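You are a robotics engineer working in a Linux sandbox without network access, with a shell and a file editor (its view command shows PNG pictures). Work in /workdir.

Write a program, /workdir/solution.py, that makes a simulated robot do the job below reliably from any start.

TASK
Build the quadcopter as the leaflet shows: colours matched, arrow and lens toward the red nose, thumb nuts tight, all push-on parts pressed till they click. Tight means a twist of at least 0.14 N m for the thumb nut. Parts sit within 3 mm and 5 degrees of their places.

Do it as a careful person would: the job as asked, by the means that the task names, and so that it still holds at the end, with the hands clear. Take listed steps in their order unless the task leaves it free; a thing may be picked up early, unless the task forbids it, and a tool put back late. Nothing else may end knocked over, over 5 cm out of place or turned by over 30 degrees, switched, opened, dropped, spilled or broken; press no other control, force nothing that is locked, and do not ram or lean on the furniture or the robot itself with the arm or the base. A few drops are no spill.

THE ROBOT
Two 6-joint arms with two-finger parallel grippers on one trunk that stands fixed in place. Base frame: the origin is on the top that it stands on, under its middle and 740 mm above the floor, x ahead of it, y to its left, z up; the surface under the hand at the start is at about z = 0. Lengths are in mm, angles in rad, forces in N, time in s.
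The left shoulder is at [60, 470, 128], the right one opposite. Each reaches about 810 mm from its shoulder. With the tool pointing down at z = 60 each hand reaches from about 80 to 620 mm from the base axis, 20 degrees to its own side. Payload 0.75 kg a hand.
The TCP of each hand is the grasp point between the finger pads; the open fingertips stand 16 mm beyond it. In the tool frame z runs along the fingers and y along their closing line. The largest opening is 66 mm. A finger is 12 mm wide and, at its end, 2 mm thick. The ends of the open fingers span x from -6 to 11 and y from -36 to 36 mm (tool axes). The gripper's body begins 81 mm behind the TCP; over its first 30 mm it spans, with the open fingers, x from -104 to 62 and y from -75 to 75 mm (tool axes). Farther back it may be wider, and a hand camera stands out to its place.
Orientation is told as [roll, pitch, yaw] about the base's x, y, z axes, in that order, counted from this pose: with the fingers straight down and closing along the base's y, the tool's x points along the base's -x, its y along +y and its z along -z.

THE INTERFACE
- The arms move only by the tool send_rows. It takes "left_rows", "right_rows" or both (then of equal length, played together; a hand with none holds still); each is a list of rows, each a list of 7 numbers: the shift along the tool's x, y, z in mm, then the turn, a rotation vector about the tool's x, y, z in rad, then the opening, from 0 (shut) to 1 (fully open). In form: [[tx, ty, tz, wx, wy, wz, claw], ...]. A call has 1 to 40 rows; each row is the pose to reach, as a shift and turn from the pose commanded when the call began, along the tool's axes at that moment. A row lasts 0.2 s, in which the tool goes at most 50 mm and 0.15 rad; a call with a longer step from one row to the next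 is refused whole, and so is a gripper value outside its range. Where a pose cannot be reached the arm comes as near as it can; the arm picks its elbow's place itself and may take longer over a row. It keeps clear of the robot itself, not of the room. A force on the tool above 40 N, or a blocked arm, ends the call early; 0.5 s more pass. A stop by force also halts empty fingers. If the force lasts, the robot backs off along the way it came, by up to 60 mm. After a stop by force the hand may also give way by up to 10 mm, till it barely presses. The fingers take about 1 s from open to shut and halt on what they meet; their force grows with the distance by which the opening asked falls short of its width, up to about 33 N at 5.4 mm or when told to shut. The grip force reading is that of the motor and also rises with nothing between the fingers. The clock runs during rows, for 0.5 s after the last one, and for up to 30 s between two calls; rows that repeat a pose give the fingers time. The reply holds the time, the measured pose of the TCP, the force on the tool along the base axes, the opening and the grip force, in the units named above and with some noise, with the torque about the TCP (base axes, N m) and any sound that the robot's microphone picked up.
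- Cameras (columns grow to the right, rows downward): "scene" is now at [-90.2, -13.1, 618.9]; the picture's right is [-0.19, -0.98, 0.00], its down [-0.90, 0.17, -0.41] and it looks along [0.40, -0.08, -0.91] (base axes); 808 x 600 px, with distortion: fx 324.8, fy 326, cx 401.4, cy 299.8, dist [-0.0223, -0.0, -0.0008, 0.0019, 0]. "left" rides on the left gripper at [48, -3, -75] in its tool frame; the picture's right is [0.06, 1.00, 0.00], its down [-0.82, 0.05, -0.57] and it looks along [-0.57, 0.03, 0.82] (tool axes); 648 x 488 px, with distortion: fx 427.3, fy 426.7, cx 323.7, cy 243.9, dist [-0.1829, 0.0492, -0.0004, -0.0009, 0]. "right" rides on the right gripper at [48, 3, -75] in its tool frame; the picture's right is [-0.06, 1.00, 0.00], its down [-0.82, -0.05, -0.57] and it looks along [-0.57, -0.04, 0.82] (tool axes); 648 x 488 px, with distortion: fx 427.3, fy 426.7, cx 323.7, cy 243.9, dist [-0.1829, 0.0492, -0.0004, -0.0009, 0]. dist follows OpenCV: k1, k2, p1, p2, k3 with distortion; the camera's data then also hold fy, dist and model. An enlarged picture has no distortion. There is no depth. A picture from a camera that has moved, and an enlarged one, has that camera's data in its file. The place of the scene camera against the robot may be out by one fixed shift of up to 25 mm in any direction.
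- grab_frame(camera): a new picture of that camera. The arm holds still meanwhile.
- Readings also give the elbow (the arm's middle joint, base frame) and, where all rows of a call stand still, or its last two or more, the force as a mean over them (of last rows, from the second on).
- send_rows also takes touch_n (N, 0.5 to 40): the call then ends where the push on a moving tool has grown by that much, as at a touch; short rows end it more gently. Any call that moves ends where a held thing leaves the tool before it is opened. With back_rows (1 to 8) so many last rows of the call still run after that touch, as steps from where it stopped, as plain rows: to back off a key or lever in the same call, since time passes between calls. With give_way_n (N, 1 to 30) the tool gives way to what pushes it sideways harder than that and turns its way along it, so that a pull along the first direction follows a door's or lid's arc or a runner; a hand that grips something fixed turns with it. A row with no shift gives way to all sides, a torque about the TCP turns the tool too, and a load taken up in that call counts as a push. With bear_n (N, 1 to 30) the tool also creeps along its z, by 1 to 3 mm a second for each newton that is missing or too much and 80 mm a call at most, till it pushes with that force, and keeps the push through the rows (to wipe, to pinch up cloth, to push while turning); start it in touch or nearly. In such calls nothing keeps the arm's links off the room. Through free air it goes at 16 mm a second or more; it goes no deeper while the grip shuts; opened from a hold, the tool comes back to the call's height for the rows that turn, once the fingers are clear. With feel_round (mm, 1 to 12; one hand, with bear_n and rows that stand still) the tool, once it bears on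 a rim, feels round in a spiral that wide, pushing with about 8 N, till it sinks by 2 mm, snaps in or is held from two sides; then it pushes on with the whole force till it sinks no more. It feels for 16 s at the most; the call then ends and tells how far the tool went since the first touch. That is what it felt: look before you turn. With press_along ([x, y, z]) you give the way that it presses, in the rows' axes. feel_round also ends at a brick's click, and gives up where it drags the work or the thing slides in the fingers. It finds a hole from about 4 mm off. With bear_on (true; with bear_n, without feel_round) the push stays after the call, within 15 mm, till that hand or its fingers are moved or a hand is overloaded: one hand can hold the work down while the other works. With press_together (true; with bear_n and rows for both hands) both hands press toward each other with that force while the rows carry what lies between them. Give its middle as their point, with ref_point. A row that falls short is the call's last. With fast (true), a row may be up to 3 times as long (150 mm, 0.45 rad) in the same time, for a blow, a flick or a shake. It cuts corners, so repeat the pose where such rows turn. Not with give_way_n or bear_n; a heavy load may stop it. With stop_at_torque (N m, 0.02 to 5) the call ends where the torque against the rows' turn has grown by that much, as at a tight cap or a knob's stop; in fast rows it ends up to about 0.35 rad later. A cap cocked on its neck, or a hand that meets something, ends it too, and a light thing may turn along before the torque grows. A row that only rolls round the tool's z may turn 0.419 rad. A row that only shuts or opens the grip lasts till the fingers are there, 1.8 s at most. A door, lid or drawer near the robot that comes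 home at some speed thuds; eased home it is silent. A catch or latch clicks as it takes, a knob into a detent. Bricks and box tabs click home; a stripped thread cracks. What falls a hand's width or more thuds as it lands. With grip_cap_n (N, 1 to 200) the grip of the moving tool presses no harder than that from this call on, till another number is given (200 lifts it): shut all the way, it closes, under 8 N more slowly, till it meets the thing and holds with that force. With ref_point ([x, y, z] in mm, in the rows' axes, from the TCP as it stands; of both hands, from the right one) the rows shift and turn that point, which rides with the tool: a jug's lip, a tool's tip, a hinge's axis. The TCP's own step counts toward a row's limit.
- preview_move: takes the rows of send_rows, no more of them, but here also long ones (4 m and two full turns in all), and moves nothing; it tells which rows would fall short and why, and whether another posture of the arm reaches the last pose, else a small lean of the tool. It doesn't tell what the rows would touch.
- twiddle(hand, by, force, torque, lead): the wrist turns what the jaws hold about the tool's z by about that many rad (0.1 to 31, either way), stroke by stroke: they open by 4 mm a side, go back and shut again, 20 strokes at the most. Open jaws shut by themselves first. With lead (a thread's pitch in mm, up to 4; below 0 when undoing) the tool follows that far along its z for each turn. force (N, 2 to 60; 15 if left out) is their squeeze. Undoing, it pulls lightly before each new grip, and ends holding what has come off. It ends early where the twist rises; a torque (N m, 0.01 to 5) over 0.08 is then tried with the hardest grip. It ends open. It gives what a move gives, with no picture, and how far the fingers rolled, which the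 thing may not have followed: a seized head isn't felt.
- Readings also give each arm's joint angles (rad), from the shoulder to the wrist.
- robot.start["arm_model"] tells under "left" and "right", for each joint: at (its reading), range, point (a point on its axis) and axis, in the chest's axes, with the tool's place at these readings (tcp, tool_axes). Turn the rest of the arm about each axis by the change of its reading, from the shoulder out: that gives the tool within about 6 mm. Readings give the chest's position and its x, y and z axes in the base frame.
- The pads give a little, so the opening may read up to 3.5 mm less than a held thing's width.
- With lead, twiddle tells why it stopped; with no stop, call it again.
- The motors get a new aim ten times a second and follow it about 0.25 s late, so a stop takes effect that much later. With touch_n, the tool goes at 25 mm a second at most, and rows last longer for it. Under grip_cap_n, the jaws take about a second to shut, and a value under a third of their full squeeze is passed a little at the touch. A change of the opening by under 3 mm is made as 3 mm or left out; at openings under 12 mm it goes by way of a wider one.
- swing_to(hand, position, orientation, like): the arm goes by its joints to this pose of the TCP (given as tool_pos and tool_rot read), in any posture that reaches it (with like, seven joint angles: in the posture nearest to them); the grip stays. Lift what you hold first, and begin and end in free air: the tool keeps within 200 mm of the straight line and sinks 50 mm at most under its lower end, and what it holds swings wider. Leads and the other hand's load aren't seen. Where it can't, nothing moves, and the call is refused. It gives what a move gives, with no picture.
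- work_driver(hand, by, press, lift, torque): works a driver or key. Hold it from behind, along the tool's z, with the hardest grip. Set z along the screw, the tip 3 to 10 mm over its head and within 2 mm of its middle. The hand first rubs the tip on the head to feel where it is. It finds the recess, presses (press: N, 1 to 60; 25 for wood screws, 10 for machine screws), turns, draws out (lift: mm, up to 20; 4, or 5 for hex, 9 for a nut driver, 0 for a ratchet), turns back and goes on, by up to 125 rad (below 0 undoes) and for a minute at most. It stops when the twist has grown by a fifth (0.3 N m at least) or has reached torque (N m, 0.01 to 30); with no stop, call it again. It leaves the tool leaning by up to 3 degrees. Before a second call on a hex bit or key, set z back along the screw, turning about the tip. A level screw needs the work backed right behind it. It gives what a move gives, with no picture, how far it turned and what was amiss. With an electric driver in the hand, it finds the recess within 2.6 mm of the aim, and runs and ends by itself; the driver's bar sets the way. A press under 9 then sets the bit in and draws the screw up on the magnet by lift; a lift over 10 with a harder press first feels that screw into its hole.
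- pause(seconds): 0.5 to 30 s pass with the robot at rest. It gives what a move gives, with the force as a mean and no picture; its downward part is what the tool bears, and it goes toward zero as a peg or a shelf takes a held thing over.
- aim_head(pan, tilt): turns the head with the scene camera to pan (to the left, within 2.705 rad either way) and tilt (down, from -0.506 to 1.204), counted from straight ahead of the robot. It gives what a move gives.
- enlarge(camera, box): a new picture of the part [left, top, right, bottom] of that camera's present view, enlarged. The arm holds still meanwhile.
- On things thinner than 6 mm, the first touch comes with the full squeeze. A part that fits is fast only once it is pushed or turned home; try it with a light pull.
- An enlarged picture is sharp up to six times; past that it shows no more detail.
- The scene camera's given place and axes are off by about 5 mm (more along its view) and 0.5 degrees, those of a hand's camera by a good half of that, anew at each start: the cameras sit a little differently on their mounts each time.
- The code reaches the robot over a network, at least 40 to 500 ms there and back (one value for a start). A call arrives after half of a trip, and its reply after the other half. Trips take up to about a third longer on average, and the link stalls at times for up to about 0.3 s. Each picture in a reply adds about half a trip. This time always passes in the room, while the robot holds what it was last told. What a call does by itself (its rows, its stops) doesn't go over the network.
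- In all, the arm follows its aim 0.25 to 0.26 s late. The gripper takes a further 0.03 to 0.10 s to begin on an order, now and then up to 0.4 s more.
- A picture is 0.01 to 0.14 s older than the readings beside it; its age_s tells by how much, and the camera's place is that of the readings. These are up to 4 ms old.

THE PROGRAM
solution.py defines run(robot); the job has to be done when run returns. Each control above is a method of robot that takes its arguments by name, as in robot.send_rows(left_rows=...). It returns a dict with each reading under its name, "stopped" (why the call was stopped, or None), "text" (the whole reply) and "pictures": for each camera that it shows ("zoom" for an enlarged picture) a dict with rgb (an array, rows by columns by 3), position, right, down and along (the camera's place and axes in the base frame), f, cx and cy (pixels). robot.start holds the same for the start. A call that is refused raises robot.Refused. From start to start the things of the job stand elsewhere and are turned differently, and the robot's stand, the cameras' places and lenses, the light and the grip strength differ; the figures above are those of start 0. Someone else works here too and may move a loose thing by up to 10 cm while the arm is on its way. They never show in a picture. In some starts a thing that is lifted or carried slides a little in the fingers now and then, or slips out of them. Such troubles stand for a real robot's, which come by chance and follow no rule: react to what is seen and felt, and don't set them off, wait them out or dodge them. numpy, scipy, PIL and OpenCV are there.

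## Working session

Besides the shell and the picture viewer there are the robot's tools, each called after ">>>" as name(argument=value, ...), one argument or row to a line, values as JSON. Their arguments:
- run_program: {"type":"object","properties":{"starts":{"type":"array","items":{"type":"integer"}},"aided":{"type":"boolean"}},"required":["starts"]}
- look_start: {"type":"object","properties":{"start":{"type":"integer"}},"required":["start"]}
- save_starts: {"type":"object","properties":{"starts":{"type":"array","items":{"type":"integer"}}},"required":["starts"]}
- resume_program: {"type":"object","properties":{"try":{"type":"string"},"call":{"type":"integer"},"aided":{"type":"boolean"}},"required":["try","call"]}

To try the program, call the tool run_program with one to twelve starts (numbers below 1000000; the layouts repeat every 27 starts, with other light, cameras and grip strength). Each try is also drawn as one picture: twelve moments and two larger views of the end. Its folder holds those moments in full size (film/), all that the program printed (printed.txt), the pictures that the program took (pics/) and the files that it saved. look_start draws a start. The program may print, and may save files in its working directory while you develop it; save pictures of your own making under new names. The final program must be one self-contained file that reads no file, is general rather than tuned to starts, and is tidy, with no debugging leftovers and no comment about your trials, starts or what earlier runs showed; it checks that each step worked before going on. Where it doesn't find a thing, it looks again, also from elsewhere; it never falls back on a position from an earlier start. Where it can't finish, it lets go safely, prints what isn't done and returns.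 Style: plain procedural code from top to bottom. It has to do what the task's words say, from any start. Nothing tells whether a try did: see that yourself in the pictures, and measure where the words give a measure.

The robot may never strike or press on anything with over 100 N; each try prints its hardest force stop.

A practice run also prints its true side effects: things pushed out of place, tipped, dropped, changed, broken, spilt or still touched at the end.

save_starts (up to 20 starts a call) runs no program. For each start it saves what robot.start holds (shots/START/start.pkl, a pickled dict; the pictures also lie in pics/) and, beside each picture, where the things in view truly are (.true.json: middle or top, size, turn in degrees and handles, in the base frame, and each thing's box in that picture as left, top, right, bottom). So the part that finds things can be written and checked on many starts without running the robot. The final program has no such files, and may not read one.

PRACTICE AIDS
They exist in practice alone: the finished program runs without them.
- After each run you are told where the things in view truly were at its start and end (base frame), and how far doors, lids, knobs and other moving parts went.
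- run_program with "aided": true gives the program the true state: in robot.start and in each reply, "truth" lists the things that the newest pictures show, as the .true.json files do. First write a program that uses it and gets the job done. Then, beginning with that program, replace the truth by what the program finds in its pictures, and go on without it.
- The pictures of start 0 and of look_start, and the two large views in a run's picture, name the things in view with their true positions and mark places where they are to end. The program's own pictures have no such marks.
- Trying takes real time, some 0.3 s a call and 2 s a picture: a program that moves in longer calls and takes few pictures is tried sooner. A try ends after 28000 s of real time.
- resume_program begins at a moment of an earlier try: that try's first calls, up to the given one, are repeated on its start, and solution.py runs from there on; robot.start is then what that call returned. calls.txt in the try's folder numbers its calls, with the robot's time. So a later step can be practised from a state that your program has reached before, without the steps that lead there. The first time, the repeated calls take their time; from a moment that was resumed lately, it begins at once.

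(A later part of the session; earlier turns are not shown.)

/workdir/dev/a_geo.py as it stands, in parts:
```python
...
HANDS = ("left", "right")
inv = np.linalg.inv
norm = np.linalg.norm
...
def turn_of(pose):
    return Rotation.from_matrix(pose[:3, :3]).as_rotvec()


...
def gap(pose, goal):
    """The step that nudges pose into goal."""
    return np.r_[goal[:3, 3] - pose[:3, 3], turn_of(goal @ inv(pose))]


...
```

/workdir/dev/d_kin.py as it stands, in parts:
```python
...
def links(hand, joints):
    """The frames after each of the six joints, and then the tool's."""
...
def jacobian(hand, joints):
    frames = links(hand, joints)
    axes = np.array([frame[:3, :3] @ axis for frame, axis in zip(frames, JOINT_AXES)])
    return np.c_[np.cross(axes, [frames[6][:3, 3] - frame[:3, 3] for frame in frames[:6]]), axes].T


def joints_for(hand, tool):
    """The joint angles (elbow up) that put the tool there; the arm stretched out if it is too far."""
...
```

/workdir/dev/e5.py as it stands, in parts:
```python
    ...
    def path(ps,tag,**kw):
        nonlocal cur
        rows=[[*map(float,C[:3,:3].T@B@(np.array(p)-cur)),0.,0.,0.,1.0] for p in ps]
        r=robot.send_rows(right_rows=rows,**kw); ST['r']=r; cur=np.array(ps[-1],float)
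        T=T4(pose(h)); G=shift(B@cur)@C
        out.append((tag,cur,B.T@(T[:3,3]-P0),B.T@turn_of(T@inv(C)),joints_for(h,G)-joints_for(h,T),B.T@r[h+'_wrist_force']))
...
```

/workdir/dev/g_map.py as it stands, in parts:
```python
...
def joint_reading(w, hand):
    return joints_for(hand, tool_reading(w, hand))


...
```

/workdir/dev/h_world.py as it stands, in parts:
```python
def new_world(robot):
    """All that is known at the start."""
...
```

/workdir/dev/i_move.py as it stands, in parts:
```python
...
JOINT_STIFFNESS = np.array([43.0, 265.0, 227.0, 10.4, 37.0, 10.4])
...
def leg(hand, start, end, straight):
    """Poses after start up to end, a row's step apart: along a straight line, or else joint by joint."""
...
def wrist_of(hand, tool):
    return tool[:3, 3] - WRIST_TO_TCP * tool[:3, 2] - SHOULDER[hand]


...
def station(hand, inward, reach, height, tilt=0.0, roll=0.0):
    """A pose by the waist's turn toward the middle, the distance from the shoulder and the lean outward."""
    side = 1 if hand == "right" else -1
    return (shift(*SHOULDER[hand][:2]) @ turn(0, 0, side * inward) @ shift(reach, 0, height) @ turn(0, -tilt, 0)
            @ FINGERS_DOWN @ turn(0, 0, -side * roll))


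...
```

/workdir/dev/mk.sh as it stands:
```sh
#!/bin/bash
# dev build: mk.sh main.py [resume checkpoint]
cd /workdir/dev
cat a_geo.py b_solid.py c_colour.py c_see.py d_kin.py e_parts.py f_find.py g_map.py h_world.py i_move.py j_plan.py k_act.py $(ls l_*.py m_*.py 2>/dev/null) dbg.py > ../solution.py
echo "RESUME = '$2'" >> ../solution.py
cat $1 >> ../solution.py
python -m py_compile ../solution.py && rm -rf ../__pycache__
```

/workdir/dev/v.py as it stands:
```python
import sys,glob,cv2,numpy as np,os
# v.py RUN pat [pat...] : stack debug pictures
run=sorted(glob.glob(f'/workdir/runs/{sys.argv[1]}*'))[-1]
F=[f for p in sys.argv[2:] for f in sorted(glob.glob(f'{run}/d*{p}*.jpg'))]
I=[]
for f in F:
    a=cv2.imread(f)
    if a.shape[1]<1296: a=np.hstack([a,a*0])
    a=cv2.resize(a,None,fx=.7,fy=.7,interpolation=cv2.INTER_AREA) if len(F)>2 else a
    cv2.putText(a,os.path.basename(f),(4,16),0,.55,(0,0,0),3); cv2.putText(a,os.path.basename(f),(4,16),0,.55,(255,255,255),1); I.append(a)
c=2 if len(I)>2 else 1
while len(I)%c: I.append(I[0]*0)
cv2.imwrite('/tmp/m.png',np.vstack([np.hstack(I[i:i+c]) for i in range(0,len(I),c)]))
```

>>> run_program(
  starts=[0,1],
  aided=true,
)

```text
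start 0: the program ran to its end; ended at 373 s after 260 calls; force stops 0; side effects: none; picture: runs/017_start0/film.png
truly, at the start (base frame, mm): drone body middle [252.0, -108.0, 15.0], turned -107.0 degrees; motor arm middle [131.0, 43.0, 19.0], turned 54.0 degrees; motor arm middle [169.0, 251.0, 19.0], turned 90.0 degrees; motor arm middle [221.0, 121.0, 19.0], turned 78.0 degrees; motor arm middle [259.0, 291.0, 19.0], turned 104.0 degrees; top deck middle [370.0, 213.0, 7.0], turned -177.0 degrees; flight controller middle [220.0, -245.0, 7.0], turned -118.0 degrees; canopy middle [383.0, -108.0, 12.0], turned -154.0 degrees; battery pack middle [219.0, -314.0, 13.0], turned -58.0 degrees; drone camera middle [157.0, -335.0, 11.0], turned 19.0 degrees; antenna middle [221.0, 6.0, 8.0], turned -30.0 degrees; propeller middle [274.0, -598.0, 9.0], turned 107.0 degrees; propeller middle [237.0, -451.0, 9.0], turned 145.0 degrees; propeller middle [331.0, -520.0, 9.0], turned -78.0 degrees; propeller middle [383.0, -410.0, 9.0], turned -158.0 degrees; thumb nut middle [315.0, -226.0, 7.0], turned 107.0 degrees
truly, at the end (base frame, mm): drone body middle [252.0, -108.0, 15.0], turned -107.0 degrees; motor arm middle [131.0, 43.0, 19.0], turned 54.0 degrees; motor arm middle [169.0, 251.0, 19.0], turned 90.0 degrees; motor arm middle [221.0, 121.0, 19.0], turned 78.0 degrees; motor arm middle [259.0, 291.0, 19.0], turned 104.0 degrees; top deck middle [370.0, 213.0, 7.0], turned -177.0 degrees; flight controller middle [220.0, -245.0, 7.0], turned -118.0 degrees; canopy middle [383.0, -108.0, 12.0], turned -154.0 degrees; battery pack middle [219.0, -314.0, 13.0], turned -58.0 degrees; drone camera middle [157.0, -335.0, 11.0], turned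 19.0 degrees; antenna middle [221.0, 6.0, 8.0], turned -30.0 degrees; propeller middle [274.0, -598.0, 9.0], turned 107.0 degrees; propeller middle [237.0, -451.0, 9.0], turned 145.0 degrees; propeller middle [331.0, -520.0, 9.0], turned -78.0 degrees; thumb nut middle [315.0, -226.0, 7.0], turned 107.0 degrees; thumb nut middle [272.0, -263.0, 7.0], turned 161.0 degrees

start 1: the program ran to its end; ended at 334 s after 260 calls; force stops 0; side effects: none; picture: runs/017_start1/film.png
truly, at the start (base frame, mm): drone body middle [352.0, -26.0, 15.0], turned -50.0 degrees; motor arm middle [79.0, 130.0, 19.0], turned 115.0 degrees; motor arm middle [104.0, 274.0, 19.0], turned 86.0 degrees; motor arm middle [234.0, 259.0, 19.0], turned 62.0 degrees; motor arm middle [345.0, 328.0, 19.0], turned 56.0 degrees; top deck middle [284.0, 494.0, 7.0], turned -38.0 degrees; flight controller middle [196.0, -76.0, 7.0], turned -46.0 degrees; canopy middle [305.0, 102.0, 12.0], turned 135.0 degrees; battery pack middle [220.0, -264.0, 13.0], turned -51.0 degrees; drone camera middle [220.0, -188.0, 11.0], turned -21.0 degrees; antenna middle [304.0, 178.0, 8.0], turned -121.0 degrees; propeller middle [360.0, -151.0, 9.0], turned 156.0 degrees; propeller middle [383.0, -439.0, 9.0], turned 142.0 degrees; propeller middle [498.0, -220.0, 9.0], turned -175.0 degrees; propeller middle [494.0, -328.0, 9.0], turned -160.0 degrees; thumb nut middle [77.0, -48.0, 7.0], turned 154.0 degrees
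truly, at the end (base frame, mm): drone body middle [352.0, -26.0, 15.0], turned -50.0 degrees; motor arm middle [79.0, 130.0, 19.0], turned 115.0 degrees; motor arm middle [104.0, 274.0, 19.0], turned 86.0 degrees; motor arm middle [234.0, 259.0, 19.0], turned 62.0 degrees; motor arm middle [345.0, 328.0, 19.0], turned 56.0 degrees; top deck middle [284.0, 494.0, 7.0], turned -38.0 degrees; flight controller middle [196.0, -76.0, 7.0], turned -46.0 degrees; canopy middle [305.0, 102.0, 12.0], turned 135.0 degrees; battery pack middle [220.0, -264.0, 13.0], turned -51.0 degrees; drone camera middle [220.0, -188.0, 11.0], turned -21.0 degrees; antenna middle [304.0, 178.0, 8.0], turned -121.0 degrees; propeller middle [360.0, -151.0, 9.0], turned 156.0 degrees; propeller middle [498.0, -220.0, 9.0], turned -175.0 degrees; thumb nut middle [77.0, -48.0, 7.0], turned 154.0 degrees; thumb nut middle [65.0, -237.0, 7.0], turned 57.0 degrees; thumb nut middle [386.0, -308.0, 7.0], turned 164.0 degrees
```

```bash
cd /workdir/dev; export OMP_NUM_THREADS=1; cat > /tmp/a.py <<'EOF'
import sys; sys.path.insert(0,'/workdir/dev')
from off import *
np.set_printoptions(precision=1,suppress=True,linewidth=170,formatter={'float':lambda x:'%5.1f'%x})
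L=pickle.load(open('/workdir/runs/017_start0/log.pkl','rb'))
p=None
for e in L[66:115]:
    h=e['h']; c=joints_for(h,e['aims'][-1]); q=joints_for(h,e['tool'])
    if p: print(len(e['aims']),'dx',e['aims'][-1][:3,3]-p[2],'dc',(c-p[0])[[0,1,2,4,5]]*1e3,'dq',(q-p[1])[[0,1,2,3,4,5]]*1e3,'lag',(c-q)*1e3)
    p=c,q,e['aims'][-1][:3,3]
EOF
python /tmp/a.py
```

```text
5 dx [  0.0   0.0   0.0] dc [  0.0   0.0   0.0   0.0   0.0] dq [  0.2   5.5 -12.2   0.0   6.7  -0.8] lag [ -1.4  22.9 -29.2  -1.0  14.8   1.5]
4 dx [  0.0   0.0 -15.0] dc [  0.0  -4.4  58.0 -53.6   0.0] dq [ -0.1   0.8  41.2  -0.2 -46.6  -0.2] lag [ -1.2  17.7 -12.4  -0.8   7.8   1.7]
2 dx [ -0.9   1.9  -1.7] dc [ -0.0 -11.4  26.3 -14.9  -0.0] dq [ -0.4  -0.2  26.3  -0.0 -15.8  -0.4] lag [ -0.9   6.4 -12.4  -0.8   8.7   2.0]
2 dx [ -1.9   1.2  -0.4] dc [ -2.2  -9.8  18.8  -9.0  -2.2] dq [  0.5  -0.7  15.5  -0.1  -6.8   0.5] lag [ -3.6  -2.7  -9.2  -0.7   6.5  -0.7]
2 dx [ -2.4   0.0  -0.8] dc [ -4.1  -4.9  11.4  -6.5  -4.1] dq [ -5.1   0.8   6.0   0.1  -2.3  -6.2] lag [ -2.5  -8.4  -3.7  -0.8   2.3   1.4]
2 dx [  0.3  -2.4  -0.5] dc [ -1.3  12.1 -20.0   7.9  -1.3] dq [ -2.1  -0.1  -6.5  -0.2   2.2  -1.1] lag [ -1.7   3.8 -17.2  -0.6   8.1   1.2]
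2 dx [ -1.2   1.7  -3.8] dc [ -0.7 -10.4  31.2 -20.9  -0.7] dq [ -0.6  -0.8  17.1  -0.0 -16.3  -0.6] lag [ -1.8  -5.8  -3.1  -0.6   3.6   1.1]
5 dx [  0.0   0.0   0.0] dc [  0.0   0.0   0.0   0.0   0.0] dq [ -0.1  -0.7   1.2  -0.0  -0.5  -0.1] lag [ -1.7  -5.1  -4.3  -0.6   4.1   1.2]
2 dx [  2.2   2.1  -0.8] dc [  5.3  -4.9  11.5  -6.6   5.3] dq [  0.5   0.8   8.9   0.3  -3.0   1.5] lag [  3.0 -10.8  -1.7  -0.9   0.5   5.0]
2 dx [  0.0   0.0  -1.3] dc [  0.0   0.2   4.1  -4.3   0.0] dq [  0.2  -0.9   1.2  -0.5  -1.2  -0.8] lag [  2.9  -9.8   1.1  -0.4  -2.6   5.8]
2 dx [ -0.6   1.6  -0.4] dc [  0.1  -8.3  16.2  -7.9   0.1] dq [ -0.8  -3.9  22.8   1.1 -12.6  -0.9] lag [  3.8 -14.1  -5.4  -1.5   2.1   6.8]
2 dx [  1.8  -1.8   0.0] dc [  1.7  11.7 -20.8   9.1   1.7] dq [  1.6   0.1  -3.1  -0.9   1.3   3.7] lag [  3.8  -2.5 -23.1  -0.6   9.9   4.8]
2 dx [ -2.4   1.2  -1.9] dc [ -3.1  -9.9  23.8 -13.9  -3.1] dq [ -0.2   0.1  -1.5   0.8  -1.3  -1.2] lag [  0.8 -12.5   2.2  -1.4  -2.7   2.8]
5 dx [  0.0   0.0   0.0] dc [  0.0   0.0   0.0   0.0   0.0] dq [  0.2  -0.8   1.4  -1.0  -2.4   0.3] lag [  0.6 -11.7   0.8  -0.4  -0.3   2.6]
2 dx [  0.0   0.3  -3.5] dc [  0.3  -0.6  12.6 -12.0   0.3] dq [ -0.2  -2.5  20.5   1.0 -16.2  -0.3] lag [  1.2  -9.8  -7.0  -1.4   3.9   3.2]
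2 dx [  0.0   0.0  -0.7] dc [  0.0   0.2   2.1  -2.3   0.0] dq [ -0.2   0.5   1.5  -0.0  -2.0  -0.2] lag [  1.4 -10.1  -6.4  -1.4   3.5   3.4]
2 dx [  0.0   0.0  -1.5] dc [  0.0   0.4   4.3  -4.8   0.0] dq [  0.2  -0.8   1.8   0.0  -1.0   0.1] lag [  1.3  -8.8  -3.9  -1.4  -0.2   3.3]
2 dx [  0.0   0.0   0.0] dc [  0.0   0.0   0.0   0.0   0.0] dq [  0.0  -0.1  -0.5  -0.0   0.6   0.0] lag [  1.3  -8.7  -3.3  -1.4  -0.9   3.3]
2 dx [ -2.1  -0.7   0.0] dc [ -4.0  -1.0   1.8  -0.8  -4.0] dq [  0.2   0.3  -0.5  -1.0  -1.5  -0.7] lag [ -3.0 -10.0  -1.1  -0.4  -0.1  -0.0]
5 dx [  0.0   0.0   0.0] dc [  0.0   0.0   0.0   0.0   0.0] dq [ -0.1  -0.7   0.8  -0.0  -0.2  -0.1] lag [ -2.9  -9.4  -1.9  -0.4   0.1   0.1]
2 dx [  0.0   0.0  -0.4] dc [  0.0   0.1   1.0  -1.1  -0.0] dq [ -0.1  -1.3   1.9  -0.1  -2.9  -0.1] lag [ -2.8  -8.0  -2.8  -0.3   1.9   0.2]
5 dx [  7.0  -5.2  32.7] dc [  8.0  40.9 -182.4 141.5   8.0] dq [  0.0  11.0 -152.5   0.8 126.2  -0.9] lag [  5.3  21.9 -32.7  -1.1  17.1   9.1]
4 dx [  0.0   0.0 -15.0] dc [  0.0  -4.4  58.0 -53.6   0.0] dq [  2.6   4.3  27.7  -0.3 -38.7   3.5] lag [  2.7  13.2  -2.4  -0.8   2.2   5.6]
2 dx [  0.4  -0.6  -1.2] dc [  0.2   3.5  -2.5  -1.0   0.2] dq [ -0.3  -1.1   4.2  -0.0  -3.2   0.7] lag [  3.1  17.8  -9.2  -0.8   4.4   5.0]
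2 dx [  0.1   0.4  -0.4] dc [  0.5  -1.9   4.9  -3.0   0.5] dq [  0.3  -0.3   1.9  -0.5  -2.5   0.3] lag [  3.3  16.2  -6.1  -0.3   3.9   5.2]
2 dx [  2.0   2.1   0.0] dc [  5.0  -5.9  10.6  -4.7   5.0] dq [  4.5   1.9  11.9   0.7  -6.2   4.5] lag [  3.9   8.4  -7.4  -1.1   5.4   5.8]
2 dx [  0.0   0.0  -3.0] dc [  0.0  -0.2  10.3 -10.1   0.0] dq [  0.2  -1.1  10.0  -0.0  -8.9   0.1] lag [  3.7   9.3  -7.2  -1.1   4.2   5.6]
2 dx [  2.0  -1.6  -1.8] dc [  2.2  12.2 -15.9   3.6   2.2] dq [  2.0   3.7  -4.2   1.0   2.3   2.0] lag [  3.9  17.9 -18.8  -2.0   5.5   5.8]
5 dx [  0.0   0.0   0.0] dc [  0.0   0.0   0.0   0.0   0.0] dq [  0.3   0.9  -1.6  -0.0   0.7   0.3] lag [  3.6  17.0 -17.2  -2.0   4.8   5.5]
2 dx [ -1.7   0.6  -0.2] dc [ -2.4  -6.7  12.6  -5.9  -2.4] dq [  0.3  -0.2   0.7  -1.0  -2.2   0.3] lag [  1.0  10.5  -5.3  -1.0   1.1   2.9]
2 dx [ -0.9  -1.3  -3.9] dc [ -2.5   4.5   5.0  -9.5  -2.5] dq [  0.3  -1.7   8.1  -0.3 -13.1  -0.8] lag [ -1.8  16.7  -8.4  -0.7   4.7   1.2]
2 dx [ -1.1   1.1   0.0] dc [ -1.0  -7.5  13.6  -6.0  -1.0] dq [ -1.7   2.0   3.7   0.2  -1.2  -1.7] lag [ -1.0   7.1   1.6  -1.0  -0.1   1.9]
2 dx [  0.0   0.0  -3.2] dc [  0.0   0.3  10.3 -10.6   0.0] dq [  0.2  -0.5  18.1   0.6 -14.6  -0.8] lag [ -1.3   7.9  -6.3  -1.6   3.8   2.7]
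2 dx [ -1.4   0.5  -3.2] dc [ -2.0  -4.9  19.4 -14.6  -2.0] dq [ -0.8   1.3  17.0  -1.6 -12.8  -0.8] lag [ -2.5   1.7  -3.8   0.0   2.1   1.4]
5 dx [  0.0   0.0   0.0] dc [  0.0   0.0   0.0   0.0   0.0] dq [ -0.3  -0.8   2.1   0.0  -1.3  -0.3] lag [ -2.2   2.5  -5.9   0.0   3.4   1.7]
2 dx [  0.2  -1.0  -4.0] dc [ -0.4   5.9   2.6  -8.5  -0.4] dq [ -1.1  -0.7   7.3   1.6 -12.0  -1.2] lag [ -1.5   9.2 -10.7  -1.6   6.9   2.4]
2 dx [  2.3  -0.4  -0.7] dc [  3.6   6.8  -9.7   3.0   3.6] dq [ -0.1  -0.6   1.8   0.0  -1.1  -0.1] lag [  2.1  16.5 -22.2  -1.6  11.1   6.1]
2 dx [  0.0   0.0   0.0] dc [  0.0   0.0   0.0   0.0   0.0] dq [  0.0   0.0   0.3   0.0  -0.3  -0.0] lag [  2.1  16.5 -22.5  -1.6  11.4   6.1]
2 dx [  0.0   0.0  -2.9] dc [  0.0   0.7   8.3  -9.0   0.0] dq [  0.1   0.7  -0.9  -0.0   0.2   0.1] lag [  2.0  16.5 -13.3  -1.6   2.2   6.0]
2 dx [ -2.2   0.0  -0.9] dc [ -3.6  -4.2  10.5  -6.3  -3.6] dq [  0.1   1.4   0.9  -0.6  -5.4   0.1] lag [ -1.7  11.0  -3.7  -1.0   1.3   2.3]
5 dx [  0.0   0.0   0.0] dc [  0.0   0.0   0.0   0.0   0.0] dq [  0.1  -1.4   4.5  -0.0  -3.1   0.1] lag [ -1.8  12.3  -8.2  -1.0   4.4   2.2]
2 dx [  2.2  -2.2   0.0] dc [  2.0  14.4 -26.1  11.7   2.0] dq [ -0.4  10.7 -15.3   0.1   6.8   0.6] lag [  0.7  16.1 -19.0  -1.1   9.2   3.6]
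5 dx [ -2.0   2.4  40.4] dc [ -1.6 -12.7 -111.9 124.6  -1.6] dq [ -0.0  -0.5 -105.2  -0.3 119.6   0.1] lag [ -0.8   3.9 -25.7  -0.8  14.3   2.0]
4 dx [  0.0   0.0 -15.0] dc [  0.0  -4.4  58.0 -53.6   0.0] dq [ -0.5  -1.4  34.2   1.0 -41.4  -0.5] lag [ -0.4   0.9  -1.9  -1.8   2.0   2.5]
2 dx [  0.0   0.0  -3.6] dc [  0.0  -0.4  12.5 -12.2   0.0] dq [  0.7   1.2  16.1  -0.8 -14.6   0.7] lag [ -1.1  -0.7  -5.5  -1.0   4.5   1.8]
2 dx [ -0.8   2.3   0.0] dc [  0.4 -12.8  23.0 -10.2   0.4] dq [ -0.5  -1.3  22.7   0.5 -10.2  -0.6] lag [ -0.1 -12.3  -5.2  -1.4   4.5   2.8]
2 dx [  0.0   0.0  -1.8] dc [  0.0   0.0   6.0  -6.0   0.0] dq [  0.4   0.5  -0.6  -1.0  -1.7   0.4] lag [ -0.5 -12.8   1.4  -0.5   0.2   2.4]
2 dx [ -0.4  -1.4  -2.6] dc [ -1.8   5.9  -1.9  -4.1  -1.8] dq [  0.3  -0.2   0.7  -0.6  -3.6  -0.6] lag [ -2.7  -6.6  -1.2   0.1  -0.3   1.2]
```

```bash
cd /workdir/dev; export OMP_NUM_THREADS=1; cat > /tmp/a.py <<'EOF'
import sys; sys.path.insert(0,'/workdir/dev')
from off import *
np.set_printoptions(precision=1,suppress=True,linewidth=190,formatter={'float':lambda x:'%5.1f'%x})
L=pickle.load(open('/workdir/runs/017_start0/log.pkl','rb'))
p=None
for e in L[66:104]:
    h=e['h']; c=joints_for(h,e['aims'][-1]); q=joints_for(h,e['tool']); J=jacobian(h,q)
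    tau=-J.T@np.r_[np.array(e['F'])/1000,e['T']]; lag=tau/JOINT_STIFFNESS
    C=links(h,q+lag)[6]; g=gap(e['aims'][-1],C)
    if p: print(len(e['aims']),'dq',(q-p[1])[[0,1,2,4]]*1e3,'dQ',(np.array(e['q'])-p[2])[[0,1,3,5]]*1e3,'lagF',lag*1e3,'cmd-aim',g[:3],g[3:]*1e3)
    p=c,q,np.array(e['q'])
EOF
python /tmp/a.py
```

```text
5 dq [  0.2   5.5 -12.2   6.7] dQ [  0.0   4.0  -8.0   4.0] lagF [ -5.7  -7.2 -18.9 -12.8 -89.5  -2.9] cmd-aim [  3.2 -18.8  14.6] [-118.3 -39.5  -0.4]
4 dq [ -0.1   0.8  41.2 -46.6] dQ [  0.0   1.0  40.0 -46.0] lagF [ -6.5   6.9   8.5 -15.2  21.7  -3.0] cmd-aim [ -8.0   3.9  -0.4] [ 16.2  22.9  -1.1]
2 dq [ -0.4  -0.2  26.3 -15.8] dQ [  0.0   0.0  26.0 -15.0] lagF [  4.4   4.8  12.1   2.5  52.5  -0.0] cmd-aim [ -2.4  13.9  -6.0] [ 62.1  24.4   7.4]
2 dq [  0.5  -0.7  15.5  -6.8] dQ [  0.0   0.0  14.0  -6.0] lagF [-15.6   0.8   8.9 -25.3  51.5   0.0] cmd-aim [-15.4   7.1  -6.8] [ 51.1  49.2 -13.0]
2 dq [ -5.1   0.8   6.0  -2.3] dQ [  6.0   0.0   9.0  -5.0] lagF [  4.2   5.6  17.3   6.3  80.6  -2.9] cmd-aim [ -3.7  20.4 -12.5] [106.6  39.3  11.1]
2 dq [ -2.1  -0.1  -6.5   2.2] dQ [  1.0   0.0  -7.0   2.0] lagF [  8.2  -8.0 -15.3  14.4 -57.8  -1.0] cmd-aim [ 12.8  -8.3   6.3] [-63.1 -44.4  11.6]
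2 dq [ -0.6  -0.8  17.1 -16.3] dQ [  0.0   0.0  15.0 -14.0] lagF [ -7.3   5.6  17.3 -11.8  79.0   0.9] cmd-aim [-12.5  15.9 -11.1] [ 94.0  52.9  -5.4]
5 dq [ -0.1  -0.7   1.2  -0.5] dQ [  2.0  -1.0   0.0   0.0] lagF [-12.2   4.2  14.5 -16.8  67.8  -1.0] cmd-aim [-14.7  12.0  -9.8] [ 78.0  51.1  -8.3]
2 dq [  0.5   0.8   8.9  -3.0] dQ [  0.0   0.0  13.0  -5.0] lagF [  4.7   4.6  18.9   7.9  92.8   0.9] cmd-aim [ -7.0  22.1 -12.8] [121.0  43.9   5.7]
2 dq [  0.2  -0.9   1.2  -1.2] dQ [ -2.0   0.0   1.0  -2.0] lagF [  6.7   2.6  14.5   9.0  74.1  -2.9] cmd-aim [ -4.0  18.3  -9.6] [ 97.5  32.8  12.4]
2 dq [ -0.8  -3.9  22.8 -12.6] dQ [  0.0  -4.0  19.0 -11.0] lagF [ 10.9   4.0  21.8  15.3 111.0   2.9] cmd-aim [ -5.0  28.4 -15.4] [147.7  47.4  10.9]
2 dq [  1.6   0.1  -3.1   1.3] dQ [  0.0   0.0  -1.0   2.0] lagF [  3.4 -11.3 -11.2   1.8 -17.7  -1.9] cmd-aim [  1.5  -2.8   1.2] [-21.5 -12.1   6.1]
2 dq [ -0.2   0.1  -1.5  -1.3] dQ [  0.0   0.0   0.0  -2.0] lagF [ -6.1   2.8  15.5 -12.8  78.0   2.9] cmd-aim [-13.2  15.3 -10.9] [ 95.5  54.3  -6.9]
5 dq [  0.2  -0.8   1.4  -2.4] dQ [  0.0  -2.0   0.0  -3.0] lagF [  6.2   5.4  18.0   8.9  83.2  -1.9] cmd-aim [ -4.1  20.9 -12.9] [111.5  39.2   9.9]
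2 dq [ -0.2  -2.5  20.5 -16.2] dQ [  0.0   0.0  17.0 -14.0] lagF [ -5.6   4.8  20.9  -8.8 100.8  -1.0] cmd-aim [-15.0  21.7 -14.2] [124.8  62.6  -2.3]
2 dq [ -0.2   0.5   1.5  -2.0] dQ [  0.0   0.0   4.0  -4.0] lagF [  5.7   5.0  19.9   9.0  94.1  -1.0] cmd-aim [ -6.0  24.0 -14.2] [124.9  43.9   8.4]
2 dq [  0.2  -0.8   1.8  -1.0] dQ [  0.0  -1.0   1.0   0.0] lagF [ -5.2   3.1  12.3  -8.0  57.0   1.9] cmd-aim [-10.5  12.2 -10.4] [ 75.5  40.3  -4.8]
2 dq [  0.0  -0.1  -0.5   0.6] dQ [  0.0   0.0   0.0   0.0] lagF [ -1.7   2.4  12.3   0.9  59.5  -0.1] cmd-aim [ -7.4  14.0  -9.9] [ 80.7  32.9   0.3]
2 dq [  0.2   0.3  -0.5  -1.5] dQ [  0.0   0.0   2.0  -3.0] lagF [  8.2   4.2  17.0  13.0  80.4   1.9] cmd-aim [ -0.5  22.2 -11.7] [108.5  33.7   8.7]
5 dq [ -0.1  -0.7   0.8  -0.2] dQ [  0.0  -2.0   0.0   0.0] lagF [ -7.6   2.1  13.9 -11.3  70.5  -1.0] cmd-aim [-11.4  14.5  -9.9] [ 85.3  48.9  -3.2]
2 dq [ -0.1  -1.3   1.9  -2.9] dQ [  0.0   0.0   2.0  -2.0] lagF [-11.9   3.6  14.1 -19.5  65.8   0.0] cmd-aim [-14.6  12.1 -10.3] [ 77.3  54.3  -8.1]
5 dq [  0.0  11.0 -152.5 126.2] dQ [  0.0  12.0 -155.0 128.0] lagF [ -4.4  -8.0 -20.1  -2.6 -93.5   2.0] cmd-aim [  2.7 -19.9  13.9] [-117.8 -50.0  -2.6]
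4 dq [  2.6   4.3  27.7 -38.7] dQ [ -1.0   2.0  29.0 -41.0] lagF [  2.2   9.0   8.4   2.3  11.9   0.9] cmd-aim [ -1.3   3.8  -0.9] [ 16.1   3.7   4.3]
2 dq [ -0.3  -1.1   4.2  -3.2] dQ [  0.0   2.0   2.0  -1.0] lagF [ -7.1   6.3   6.9 -11.0  14.0   3.8] cmd-aim [ -8.9   1.5   1.4] [  8.9  15.1  -9.2]
2 dq [  0.3  -0.3   1.9  -2.5] dQ [  0.0   0.0   2.0  -2.0] lagF [  3.9   7.1   7.7   5.6  15.9   1.9] cmd-aim [ -0.7   5.2   0.8] [ 17.7   1.4   4.0]
2 dq [  4.5   1.9  11.9  -6.2] dQ [ -6.0   0.0  14.0  -7.0] lagF [  3.1   8.0  11.9   4.5  38.7   3.8] cmd-aim [ -3.7   9.8  -5.3] [ 49.9  16.4   1.3]
2 dq [  0.2  -1.1  10.0  -8.9] dQ [  0.0   0.0   8.0  -9.0] lagF [ -6.2   7.1  11.7  -9.3  39.8  -0.0] cmd-aim [-10.8   7.1  -4.2] [ 44.4  28.8  -4.4]
2 dq [  2.0   3.7  -4.2   2.3] dQ [ -3.0   1.0   0.0   0.0] lagF [  7.6  -4.5 -14.8  16.9 -75.5   4.8] cmd-aim [ 11.8 -11.6  11.9] [-82.4 -58.7   4.3]
5 dq [  0.3   0.9  -1.6   0.7] dQ [  0.0   0.0   0.0   0.0] lagF [ -9.2  -1.6 -11.8 -11.2 -68.6   4.8] cmd-aim [ -2.5 -16.1   9.2] [-82.7 -27.0 -12.0]
2 dq [  0.3  -0.2   0.7  -2.2] dQ [  0.0   0.0  -1.0  -1.0] lagF [  5.6   4.8   3.0   7.1  -5.3  -1.0] cmd-aim [  3.6   2.0   0.6] [ -0.1  -9.0   8.5]
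2 dq [  0.3  -1.7   8.1 -13.1] dQ [  0.0   0.0   5.0 -11.0] lagF [ -3.5   8.7   9.8  -2.6  22.3  -0.9] cmd-aim [ -4.1   6.0  -1.1] [ 24.6  13.1   0.4]
2 dq [ -1.7   2.0   3.7  -1.2] dQ [  2.0   2.0   5.0  -3.0] lagF [  5.4   6.7   9.4   3.4  27.3  -2.9] cmd-aim [  1.0   8.2  -2.0] [ 33.5  10.3  11.2]
2 dq [  0.2  -0.5  18.1 -14.6] dQ [  0.0   0.0  18.0 -13.0] lagF [  2.3   5.9  11.8   2.1  45.5   0.9] cmd-aim [ -2.6  12.1  -4.0] [ 54.1  20.4   5.3]
2 dq [ -0.8   1.3  17.0 -12.8] dQ [  1.0   0.0  19.0 -15.0] lagF [  0.5   6.6  14.2   4.4  56.7   1.0] cmd-aim [ -3.9  14.6  -7.4] [ 72.5  27.7   3.3]
5 dq [ -0.3  -0.8   2.1  -1.3] dQ [  0.0   0.0   2.0   0.0] lagF [  1.0   5.3  12.0  -0.9  48.1  -0.0] cmd-aim [ -3.9  12.3  -6.5] [ 59.3  27.6   4.9]
2 dq [ -1.1  -0.7   7.3 -12.0] dQ [  0.0   0.0   5.0 -11.0] lagF [ -1.7   7.1  11.7  -5.9  38.8  -2.0] cmd-aim [ -5.5   9.8  -5.3] [ 45.9  25.2   4.4]
2 dq [ -0.1  -0.6   1.8  -1.1] dQ [  0.0   0.0   2.0   0.0] lagF [  2.4   0.9  -0.3   6.3  -7.3   1.0] cmd-aim [  1.3   1.3   1.9] [ -7.9 -12.1   5.0]
```

```bash
cd /workdir/dev; export OMP_NUM_THREADS=1; cat > /tmp/a.py <<'EOF'
import sys; sys.path.insert(0,'/workdir/dev')
from off import *
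np.set_printoptions(precision=1,suppress=True,linewidth=190,formatter={'float':lambda x:'%5.1f'%x})
ims=[]
for s in (0,1):
  L=pickle.load(open(f'/workdir/runs/017_start{s}/log.pkl','rb'))
  seg=[];cur=[]
  for e in L:
    if len(e['aims'])>6 and norm(e['aims'][0][:3,3]-e['aims'][-1][:3,3])>60: 
        if len(cur)>20: seg.append(cur)
        cur=[]
    else: cur.append(e)
  seg.append(cur)
  for S in seg:
    h=S[-1]['h']; S=[e for e in S if e['h']==h][1:]
    c=np.array([joints_for(h,e['aims'][-1]) for e in S])*1e3; q=np.array([joints_for(h,e['tool']) for e in S])*1e3
    I=np.full((300,1800,3),255,np.uint8)
    for k,j in enumerate((0,1,2,4)):
        lag=c[:,j]-q[:,j]; dq=np.r_[0,np.diff(q[:,j])]
        for i in range(1,len(S)):
            P=lambda i:(int(k*450+10+i*7),int(150-(lag[i]-np.median(lag))*6))
            cv2.line(I,P(i-1),P(i),(200,200,200))
            cv2.circle(I,P(i),3,(0,0,255) if dq[i]>2.5 else (255,0,0) if dq[i]<-2.5 else (150,150,150),-1)
        cv2.putText(I,f'{s} {h} j{j} r{norm(wrist_of(h,S[0]["tool"])):.0f} med{np.median(lag):.0f}',(k*450+5,15),0,.5,(0,0,0))
        for y in range(30,300,60): cv2.line(I,(k*450,y),(k*450+8,y),(0,0,0))
    ims.append(I[20:280] if 0 else I)
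cv2.imwrite('/tmp/m.png',cv2.resize(np.vstack(ims[:6]),None,fx=.85,fy=.7,interpolation=cv2.INTER_AREA))
EOF
python /tmp/a.py
```

```text
(no output)
```

View /tmp/m.png

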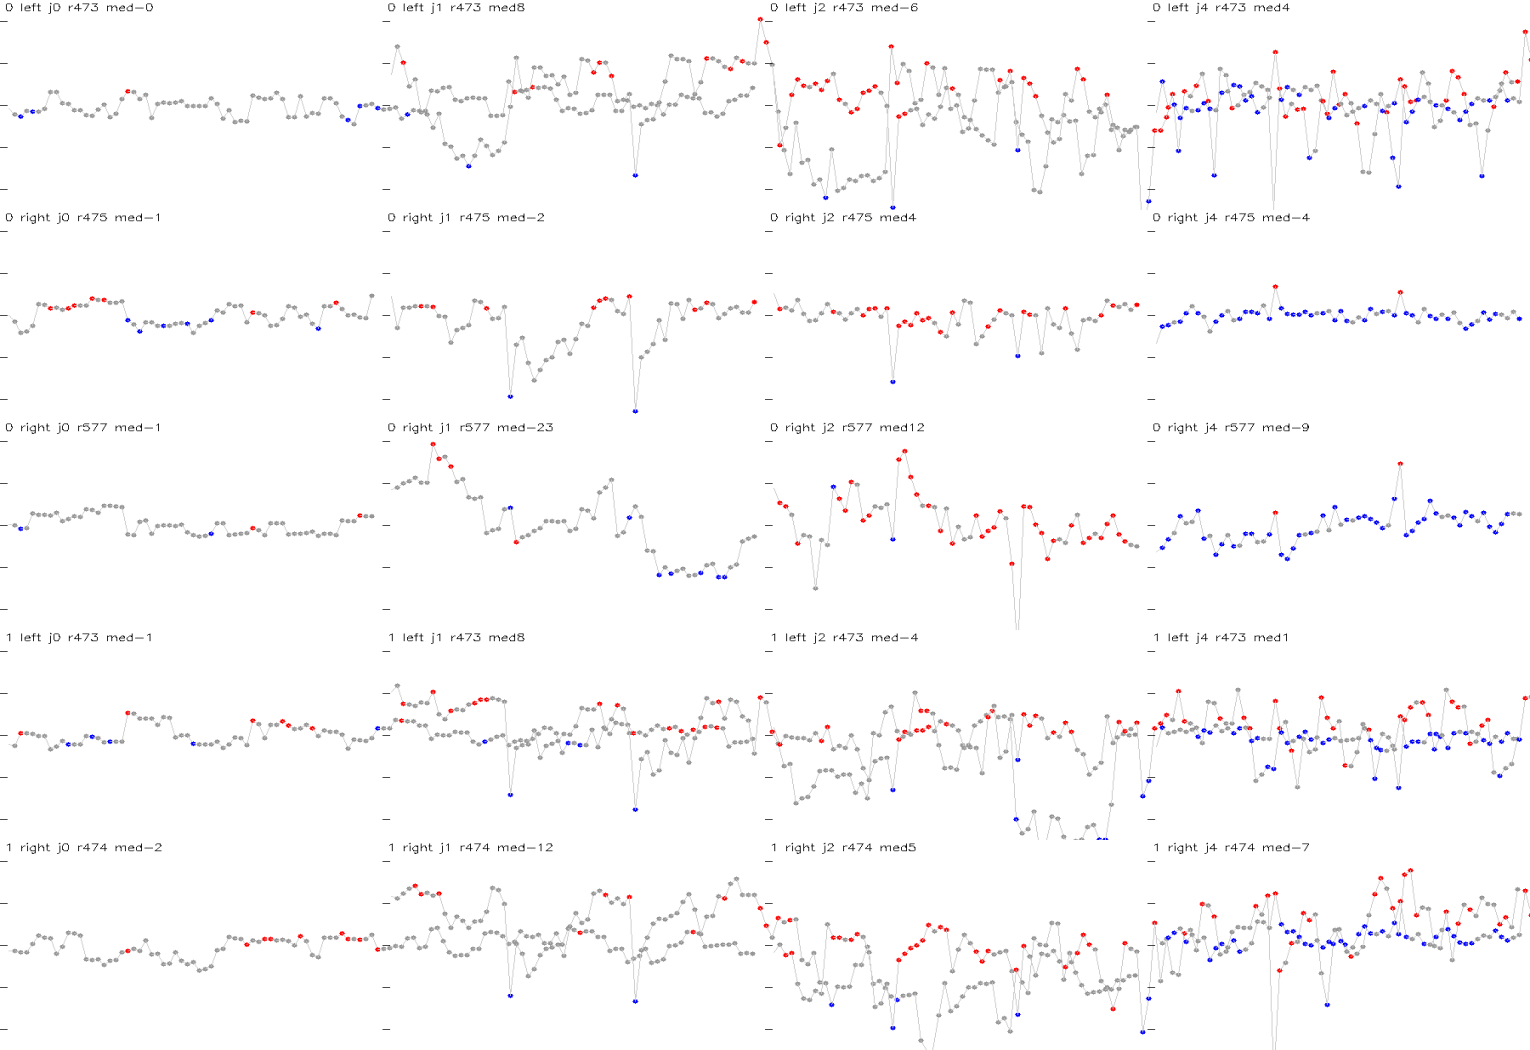

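```bash
cd /workdir/dev; cat > x4.py <<'EOF'
def run(robot):
    w = new_world(robot); h = 'right'; out = open('dbg.txt', 'w')
    def raw(h, aims):
        back = inv(w['aim'][h]); rows = [[*(back @ a)[:3, 3].tolist(), *turn_of(back @ a).tolist(), 1.] for a in aims]
        w['reply'] = robot.send_rows(**{h + '_rows': rows}); w['aim'][h] = aims[-1]
    for o in HANDS: raw(o, leg(o, w['aim'][o], station(o, 0, 280, 260), False))
    for reach in (480, 560):
      for name, d in (('roll', [0, 0, 0, 0, 0, 1.5]), ('waist.3mm', [.6, 0, 0, 0, 0, .6]), ('roll+down', [0, 0, 5, 0, -5, 1.5]), ('pitch+waist', [4, 0, 0, 0, 1.5, 4]), ('elbow.3', [0, 0, 1, 0, -1, 0]), ('shoulder.3', [0, .6, 0, 0, -.6, 0]), ('elbow3', [0, 0, 4, 0, -4, 0]), ('shoulder only', [0, 3, 0, 0, 0, 0])):
        raw(h, leg(h, w['aim'][h], station(h, .3, reach, 160), False))
        d = np.array(d) / 1000
        q = joints_for(h, w['aim'][h]) + np.sign(d) * .04
        raw(h, [links(h, q)[6]] * 6); R = [joint_reading(w, h)]
        for k in range(12):
            q = q + d; raw(h, [links(h, q)[6]] * 3); R.append(joint_reading(w, h))
        D = np.diff(R, axis=0) * 1000
        print(reach, name, file=out)
        for j in range(6):
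            if d[j] or abs(D[:, j]).max() > 2: print('   j', j, 'cmd', d[j] * 1000, np.round(D[:, j], 1), round(D[:, j].sum(), 1), file=out, flush=True)
EOF
./mk.sh x4.py
```

```text
(no output)
```

>>> run_program(
  starts=[0],
  aided=true,
)

```text
start 0: the program ran to its end; ended at 337 s after 226 calls; force stops 0; side effects: none; picture: runs/018_start0/film.png
truly, at the start (base frame, mm): drone body middle [252.0, -108.0, 15.0], turned -107.0 degrees; motor arm middle [131.0, 43.0, 19.0], turned 54.0 degrees; motor arm middle [169.0, 251.0, 19.0], turned 90.0 degrees; motor arm middle [221.0, 121.0, 19.0], turned 78.0 degrees; motor arm middle [259.0, 291.0, 19.0], turned 104.0 degrees; top deck middle [370.0, 213.0, 7.0], turned -177.0 degrees; flight controller middle [220.0, -245.0, 7.0], turned -118.0 degrees; canopy middle [383.0, -108.0, 12.0], turned -154.0 degrees; battery pack middle [219.0, -314.0, 13.0], turned -58.0 degrees; drone camera middle [157.0, -335.0, 11.0], turned 19.0 degrees; antenna middle [221.0, 6.0, 8.0], turned -30.0 degrees; propeller middle [274.0, -598.0, 9.0], turned 107.0 degrees; propeller middle [237.0, -451.0, 9.0], turned 145.0 degrees; propeller middle [331.0, -520.0, 9.0], turned -78.0 degrees; propeller middle [383.0, -410.0, 9.0], turned -158.0 degrees; thumb nut middle [315.0, -226.0, 7.0], turned 107.0 degrees
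truly, at the end (base frame, mm): drone body middle [252.0, -108.0, 15.0], turned -107.0 degrees; motor arm middle [131.0, 43.0, 19.0], turned 54.0 degrees; motor arm middle [169.0, 251.0, 19.0], turned 90.0 degrees; motor arm middle [221.0, 121.0, 19.0], turned 78.0 degrees; motor arm middle [259.0, 291.0, 19.0], turned 104.0 degrees; top deck middle [370.0, 213.0, 7.0], turned -177.0 degrees; flight controller middle [220.0, -245.0, 7.0], turned -118.0 degrees; canopy middle [383.0, -108.0, 12.0], turned -154.0 degrees; battery pack middle [219.0, -314.0, 13.0], turned -58.0 degrees; drone camera middle [157.0, -335.0, 11.0], turned 19.0 degrees; antenna middle [221.0, 6.0, 8.0], turned -30.0 degrees; propeller middle [274.0, -598.0, 9.0], turned 107.0 degrees; propeller middle [237.0, -451.0, 9.0], turned 145.0 degrees; propeller middle [331.0, -520.0, 9.0], turned -78.0 degrees; propeller middle [383.0, -410.0, 9.0], turned -158.0 degrees; thumb nut middle [315.0, -226.0, 7.0], turned 107.0 degrees
```

```bash
cd /workdir/runs; d=$(ls -d */ | tail -1); cat $d/dbg.txt | cut -c1-220
```

```text
480 roll
   j 1 cmd 0.0 [ 0.9 -0.1  0.4  1.   0.4  0.5  0.4 -1.1  0.4  1.2  5.7  0.5] 10.1
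   j 2 cmd 0.0 [-1.1 -0.2 -0.6 -1.9 -0.6 -0.8 -0.6  1.7 -0.3 -2.3 -8.8 -1.1] -16.5
   j 4 cmd 0.0 [ 0.2 -0.7  0.2  0.9  0.2  0.3  0.2 -2.6 -0.1  1.1  9.1  0.6] 9.5
   j 5 cmd 1.5 [ 0.1  2.6  1.9  0.3 -0.1  6.1 -0.1  0.2 -0.1  0.   6.1  0.1] 17.2
480 waist.3mm
   j 0 cmd 0.6 [ 0.   0.1  0.2  0.   0.  -0.1  0.2  0.2  0.2  0.3  0.1  0.2] 1.4
   j 5 cmd 0.6 [ 0.  -1.9  0.2  0.   0.  -0.1  2.2  0.2  3.2  1.3  0.1  0.2] 5.4
480 roll+down
   j 2 cmd 5.0 [ 5.4  4.3  4.   5.6  5.6  4.5  7.9 11.6  0.5  6.4  1.  -1.4] 55.6
   j 4 cmd -5.0 [-5.8 -4.3 -4.4 -5.3 -6.7 -5.  -7.6 -8.3 -1.2 -6.2 -0.6  0.1] -55.2
   j 5 cmd 1.5 [-0.6  1.7  4.8 -0.3  0.2 -0.2  5.3  0.2  1.1 -0.7  3.9  2. ] 17.6
480 pitch+waist
   j 0 cmd 4.0 [ 0.4  1.1  0.9  4.5 -0.4  7.9  5.6  3.1  1.   5.   0.5  8.8] 38.5
   j 2 cmd 0.0 [-2.3 -0.4 -0.8 -0.8  0.3  0.  -1.  -2.3 -2.4 -0.5  0.1  1.3] -8.8
   j 3 cmd 0.0 [ 0.2  0.7  0.3 -1.6  2.  -1.6  0.3  0.8  1.3  0.3  0.  -2.4] 0.3
   j 4 cmd 1.5 [ 2.8  9.7  0.5  0.9 -0.3  0.2  0.4  9.6  2.4  0.2 -0.  -1.5] 24.9
   j 5 cmd 4.0 [ 2.4  6.   5.9  8.5 -0.4  7.9  5.6  3.   4.   5.   0.5 10.7] 59.2
480 elbow.3
   j 2 cmd 1.0 [ 0.2  1.3  1.2  4.9  1.1  0.3  0.9 -2.3  1.6  1.6  1.1 -0.3] 11.6
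   j 4 cmd -1.0 [ 0.3 -0.9 -0.9 -4.4 -0.8 -0.3 -0.5  2.9 -3.4 -1.2 -0.8 -0.5] -10.8
480 shoulder.3
   j 1 cmd 0.6 [ 0.9  6.7  0.9  0.7  0.5 -0.7  2.7  0.7  0.5  0.6  0.2  0.4] 14.1
   j 2 cmd 0.0 [-1.4 -5.6 -1.4 -1.5 -0.8  1.5 -0.7 -1.2 -0.8 -0.1  0.1 -0.1] -12.1
   j 4 cmd -0.6 [ 0.5 -1.1  0.6  0.8  0.3 -2.8  0.   0.5  0.3 -2.6 -0.2 -0.4] -4.0
480 elbow3
   j 2 cmd 4.0 [ 6.6  2.  -0.4  1.4 10.5  1.9  2.   7.2  5.1  5.6  6.1  3.7] 51.6
   j 4 cmd -4.0 [-3.7 -3.3 -0.6 -2.3 -7.6 -3.3 -3.2 -6.5 -3.8 -4.3 -4.8 -4.6] -48.2
480 shoulder only
   j 1 cmd 3.0 [ 0.8  5.8  3.6  7.2 -0.5  5.9  3.3  0.4 -0.5  2.8 13.4  0.1] 42.1
   j 2 cmd 0.0 [-0.9 -0.9  0.9 -7.9  0.6  1.  -1.9 -0.6  2.4 -1.7 -4.7  0.1] -13.6
   j 4 cmd 0.0 [ 0.2  0.2 -0.5  5.8 -6.1  2.1  2.6  0.2 -3.9 -3.1  9.3 -2.2] 4.5
560 roll
   j 1 cmd 0.0 [-17.  -12.5  -2.9  11.4   3.    0.    3.6  13.8  -0.1 -53.3  11.7  -6.1] -48.4
   j 2 cmd 0.0 [ 34.5  25.    5.4 -22.8  -6.3  -0.1  -7.7 -28.1   0.   84.1 -24.   12.6] 72.7
   j 3 cmd 0.0 [ 0.  -1.1  0.   0.1 -0.   0.  -0.  -0.   0.1 -0.5  2.1 -0. ] 0.7
   j 4 cmd 0.0 [-17.5 -13.5  -2.5  12.4   3.3   0.    4.   14.3   0.1 -42.8  12.2  -6.4] -36.3
   j 5 cmd 1.5 [ 0.1  1.   2.1  2.  -0.   2.  -0.   0.1  3.2  6.1  5.1  0.1] 21.7
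560 waist.3mm
   j 0 cmd 0.6 [ 1.4  0.   0.  -0.1  0.1  0.2  0.  -0.   0.2  0.4 -0.6  1.9] 3.3
   j 1 cmd 0.0 [-0.7  1.3  2.8  5.6 -7.1 -0.1  0.  -6.1  8.3 -1.1 -2.  -1.4] -0.6
   j 2 cmd 0.0 [-24.   -2.9  -6.2 -11.6  16.    0.5   0.   12.8 -16.4   2.5   5.3 -12.5] -36.4
   j 4 cmd 0.0 [14.8  1.6  3.4  5.9 -7.9 -0.4  0.  -7.7  9.1 -1.4 -3.4  4.9] 19.0
   j 5 cmd 0.6 [ 1.2 -0.  -0.  -0.1  1.1  0.2  0.  -0.   0.2 -0.  -0.6  4.1] 6.1
560 roll+down
   j 1 cmd 0.0 [ -0.3  -7.1  -1.1   2.   11.   16.2 -14.5  -4.8  12.3   7.   -5.9  -4.3] 10.6
   j 2 cmd 5.0 [  4.9  22.5   6.5  -2.3 -13.8 -30.2  35.   11.    2.7  -6.7  12.8  33.8] 76.2
   j 4 cmd -5.0 [ -6.6 -11.5  -3.4   0.3   3.8  11.  -22.5  -6.2  -8.    1.6  -8.9 -19.5] -69.7
   j 5 cmd 1.5 [-0.1  0.5 -0.2  8.1  0.1 -0.3  0.4  0.   7.2 -1.9  0.   0.1] 14.0
560 pitch+waist
   j 0 cmd 4.0 [ 1.3  1.1  3.5  2.3  0.2  6.9 -0.2  6.   5.6  4.9  1.6  9. ] 42.1
   j 1 cmd 0.0 [ -3.9 -22.  -26.7   8.   -2.3  16.6  -5.2  -9.1  -2.9  -7.3  -3.9  43.7] -15.0
   j 2 cmd 0.0 [  23.5   35.4   15.2   -6.6    4.5  -48.9   11.3   18.5   33.    30.1   11.3 -139.1] -12.0
   j 3 cmd 0.0 [-1.5  0.2 -0.5 -1.7  0.  -2.1  1.4  0.4 -0.7 -0.9  0.2  0.5] -4.6
   j 4 cmd 1.5 [-14.4 -15.4  -4.5   2.7  -2.2  28.5  -4.1  -9.4 -15.9 -13.5  -7.3  74.3] 18.7
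   j 5 cmd 4.0 [5.7 4.2 5.4 3.6 0.2 5.8 3.4 6.2 4.4 5.6 1.7 7.8] 54.0
560 elbow.3
   j 1 cmd 0.0 [ -8.  -11.   28.    0.2   3.3 -26.9  -1.7  21.1   9.5  -0.7 -14.7  16.6] 15.8
   j 2 cmd 1.0 [ 15.9  22.1 -38.1   0.    0.   52.9   2.7 -35.3 -20.2   0.   34.7 -34.7] -0.0
   j 3 cmd 0.0 [-0.   2.1  0.   0.   0.   0.   0.  -0.  -0.   0.   0.  -0.1] 2.1
   j 4 cmd -1.0 [ -8.9 -11.1  18.    0.8  -1.3 -28.   -1.   16.2  10.7   0.7 -20.   18.2] -5.8
   j 5 cmd 0.0 [-2.   0.1  0.   0.1 -0.3  0.1  0.1  0.  -0.   0.2 -0.1 -2. ] -3.8
560 shoulder.3
   j 1 cmd 0.6 [-19.9   3.8  -2.2  27.9   7.2   0.2  -1.9 -10.5  -3.   -2.7  -2.1  -1.9] -5.1
   j 2 cmd 0.0 [ 40.3  -7.3   4.7 -50.6   0.    0.    9.2  21.8   6.4   7.5   4.6   4.2] 40.9
   j 4 cmd -0.6 [-22.4   3.5  -2.5  20.7  -2.2  -0.2  -5.4 -11.3  -3.4  -4.8  -2.5  -2.3] -32.8
560 elbow3
   j 1 cmd 0.0 [  4.3  -2.6   6.4  21.   33.4  -0.2  -3.6 -18.1 -16.2  35.5 -27.6   0.5] 32.7
   j 2 cmd 4.0 [ -6.    5.9 -11.4 -31.  -41.4   0.    0.   33.1  35.6 -68.7  63.2   2.2] -18.4
   j 4 cmd -4.0 [  1.8  -3.3   3.   10.   19.    0.2  -1.4 -19.  -21.4  35.2 -35.6  -6.7] -18.3
560 shoulder only
   j 0 cmd 0.0 [ 0.   0.  -0.2  0.1 -0.1  0.3  2.2  0.2 -0.4 -0.1  0.2 -0.1] 2.0
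   j 1 cmd 3.0 [ -9.3  72.9 -19.6 -22.   16.9   1.3 -14.7  24.1  12.8  22.8 -30.6  -7.1] 47.6
   j 2 cmd 0.0 [  -7.  -127.    67.2   21.7  -38.8   35.6   16.9  -57.6   -1.   -31.3   48.8   14.4] -58.1
   j 3 cmd 0.0 [ 1.   1.   0.  -0.   0.   0.  -3.1 -0.1  2.2 -1.1  0.   0. ] 0.0
   j 4 cmd 0.0 [  5.3  68.1 -38.6  -4.7  16.9 -22.9  -6.2  30.5  -1.8  18.5 -25.2  -7.4] 32.5
```

```bash
cd /workdir/dev; python v.py 016 0078 0089 0150 0161
```

```text
(no output)
```

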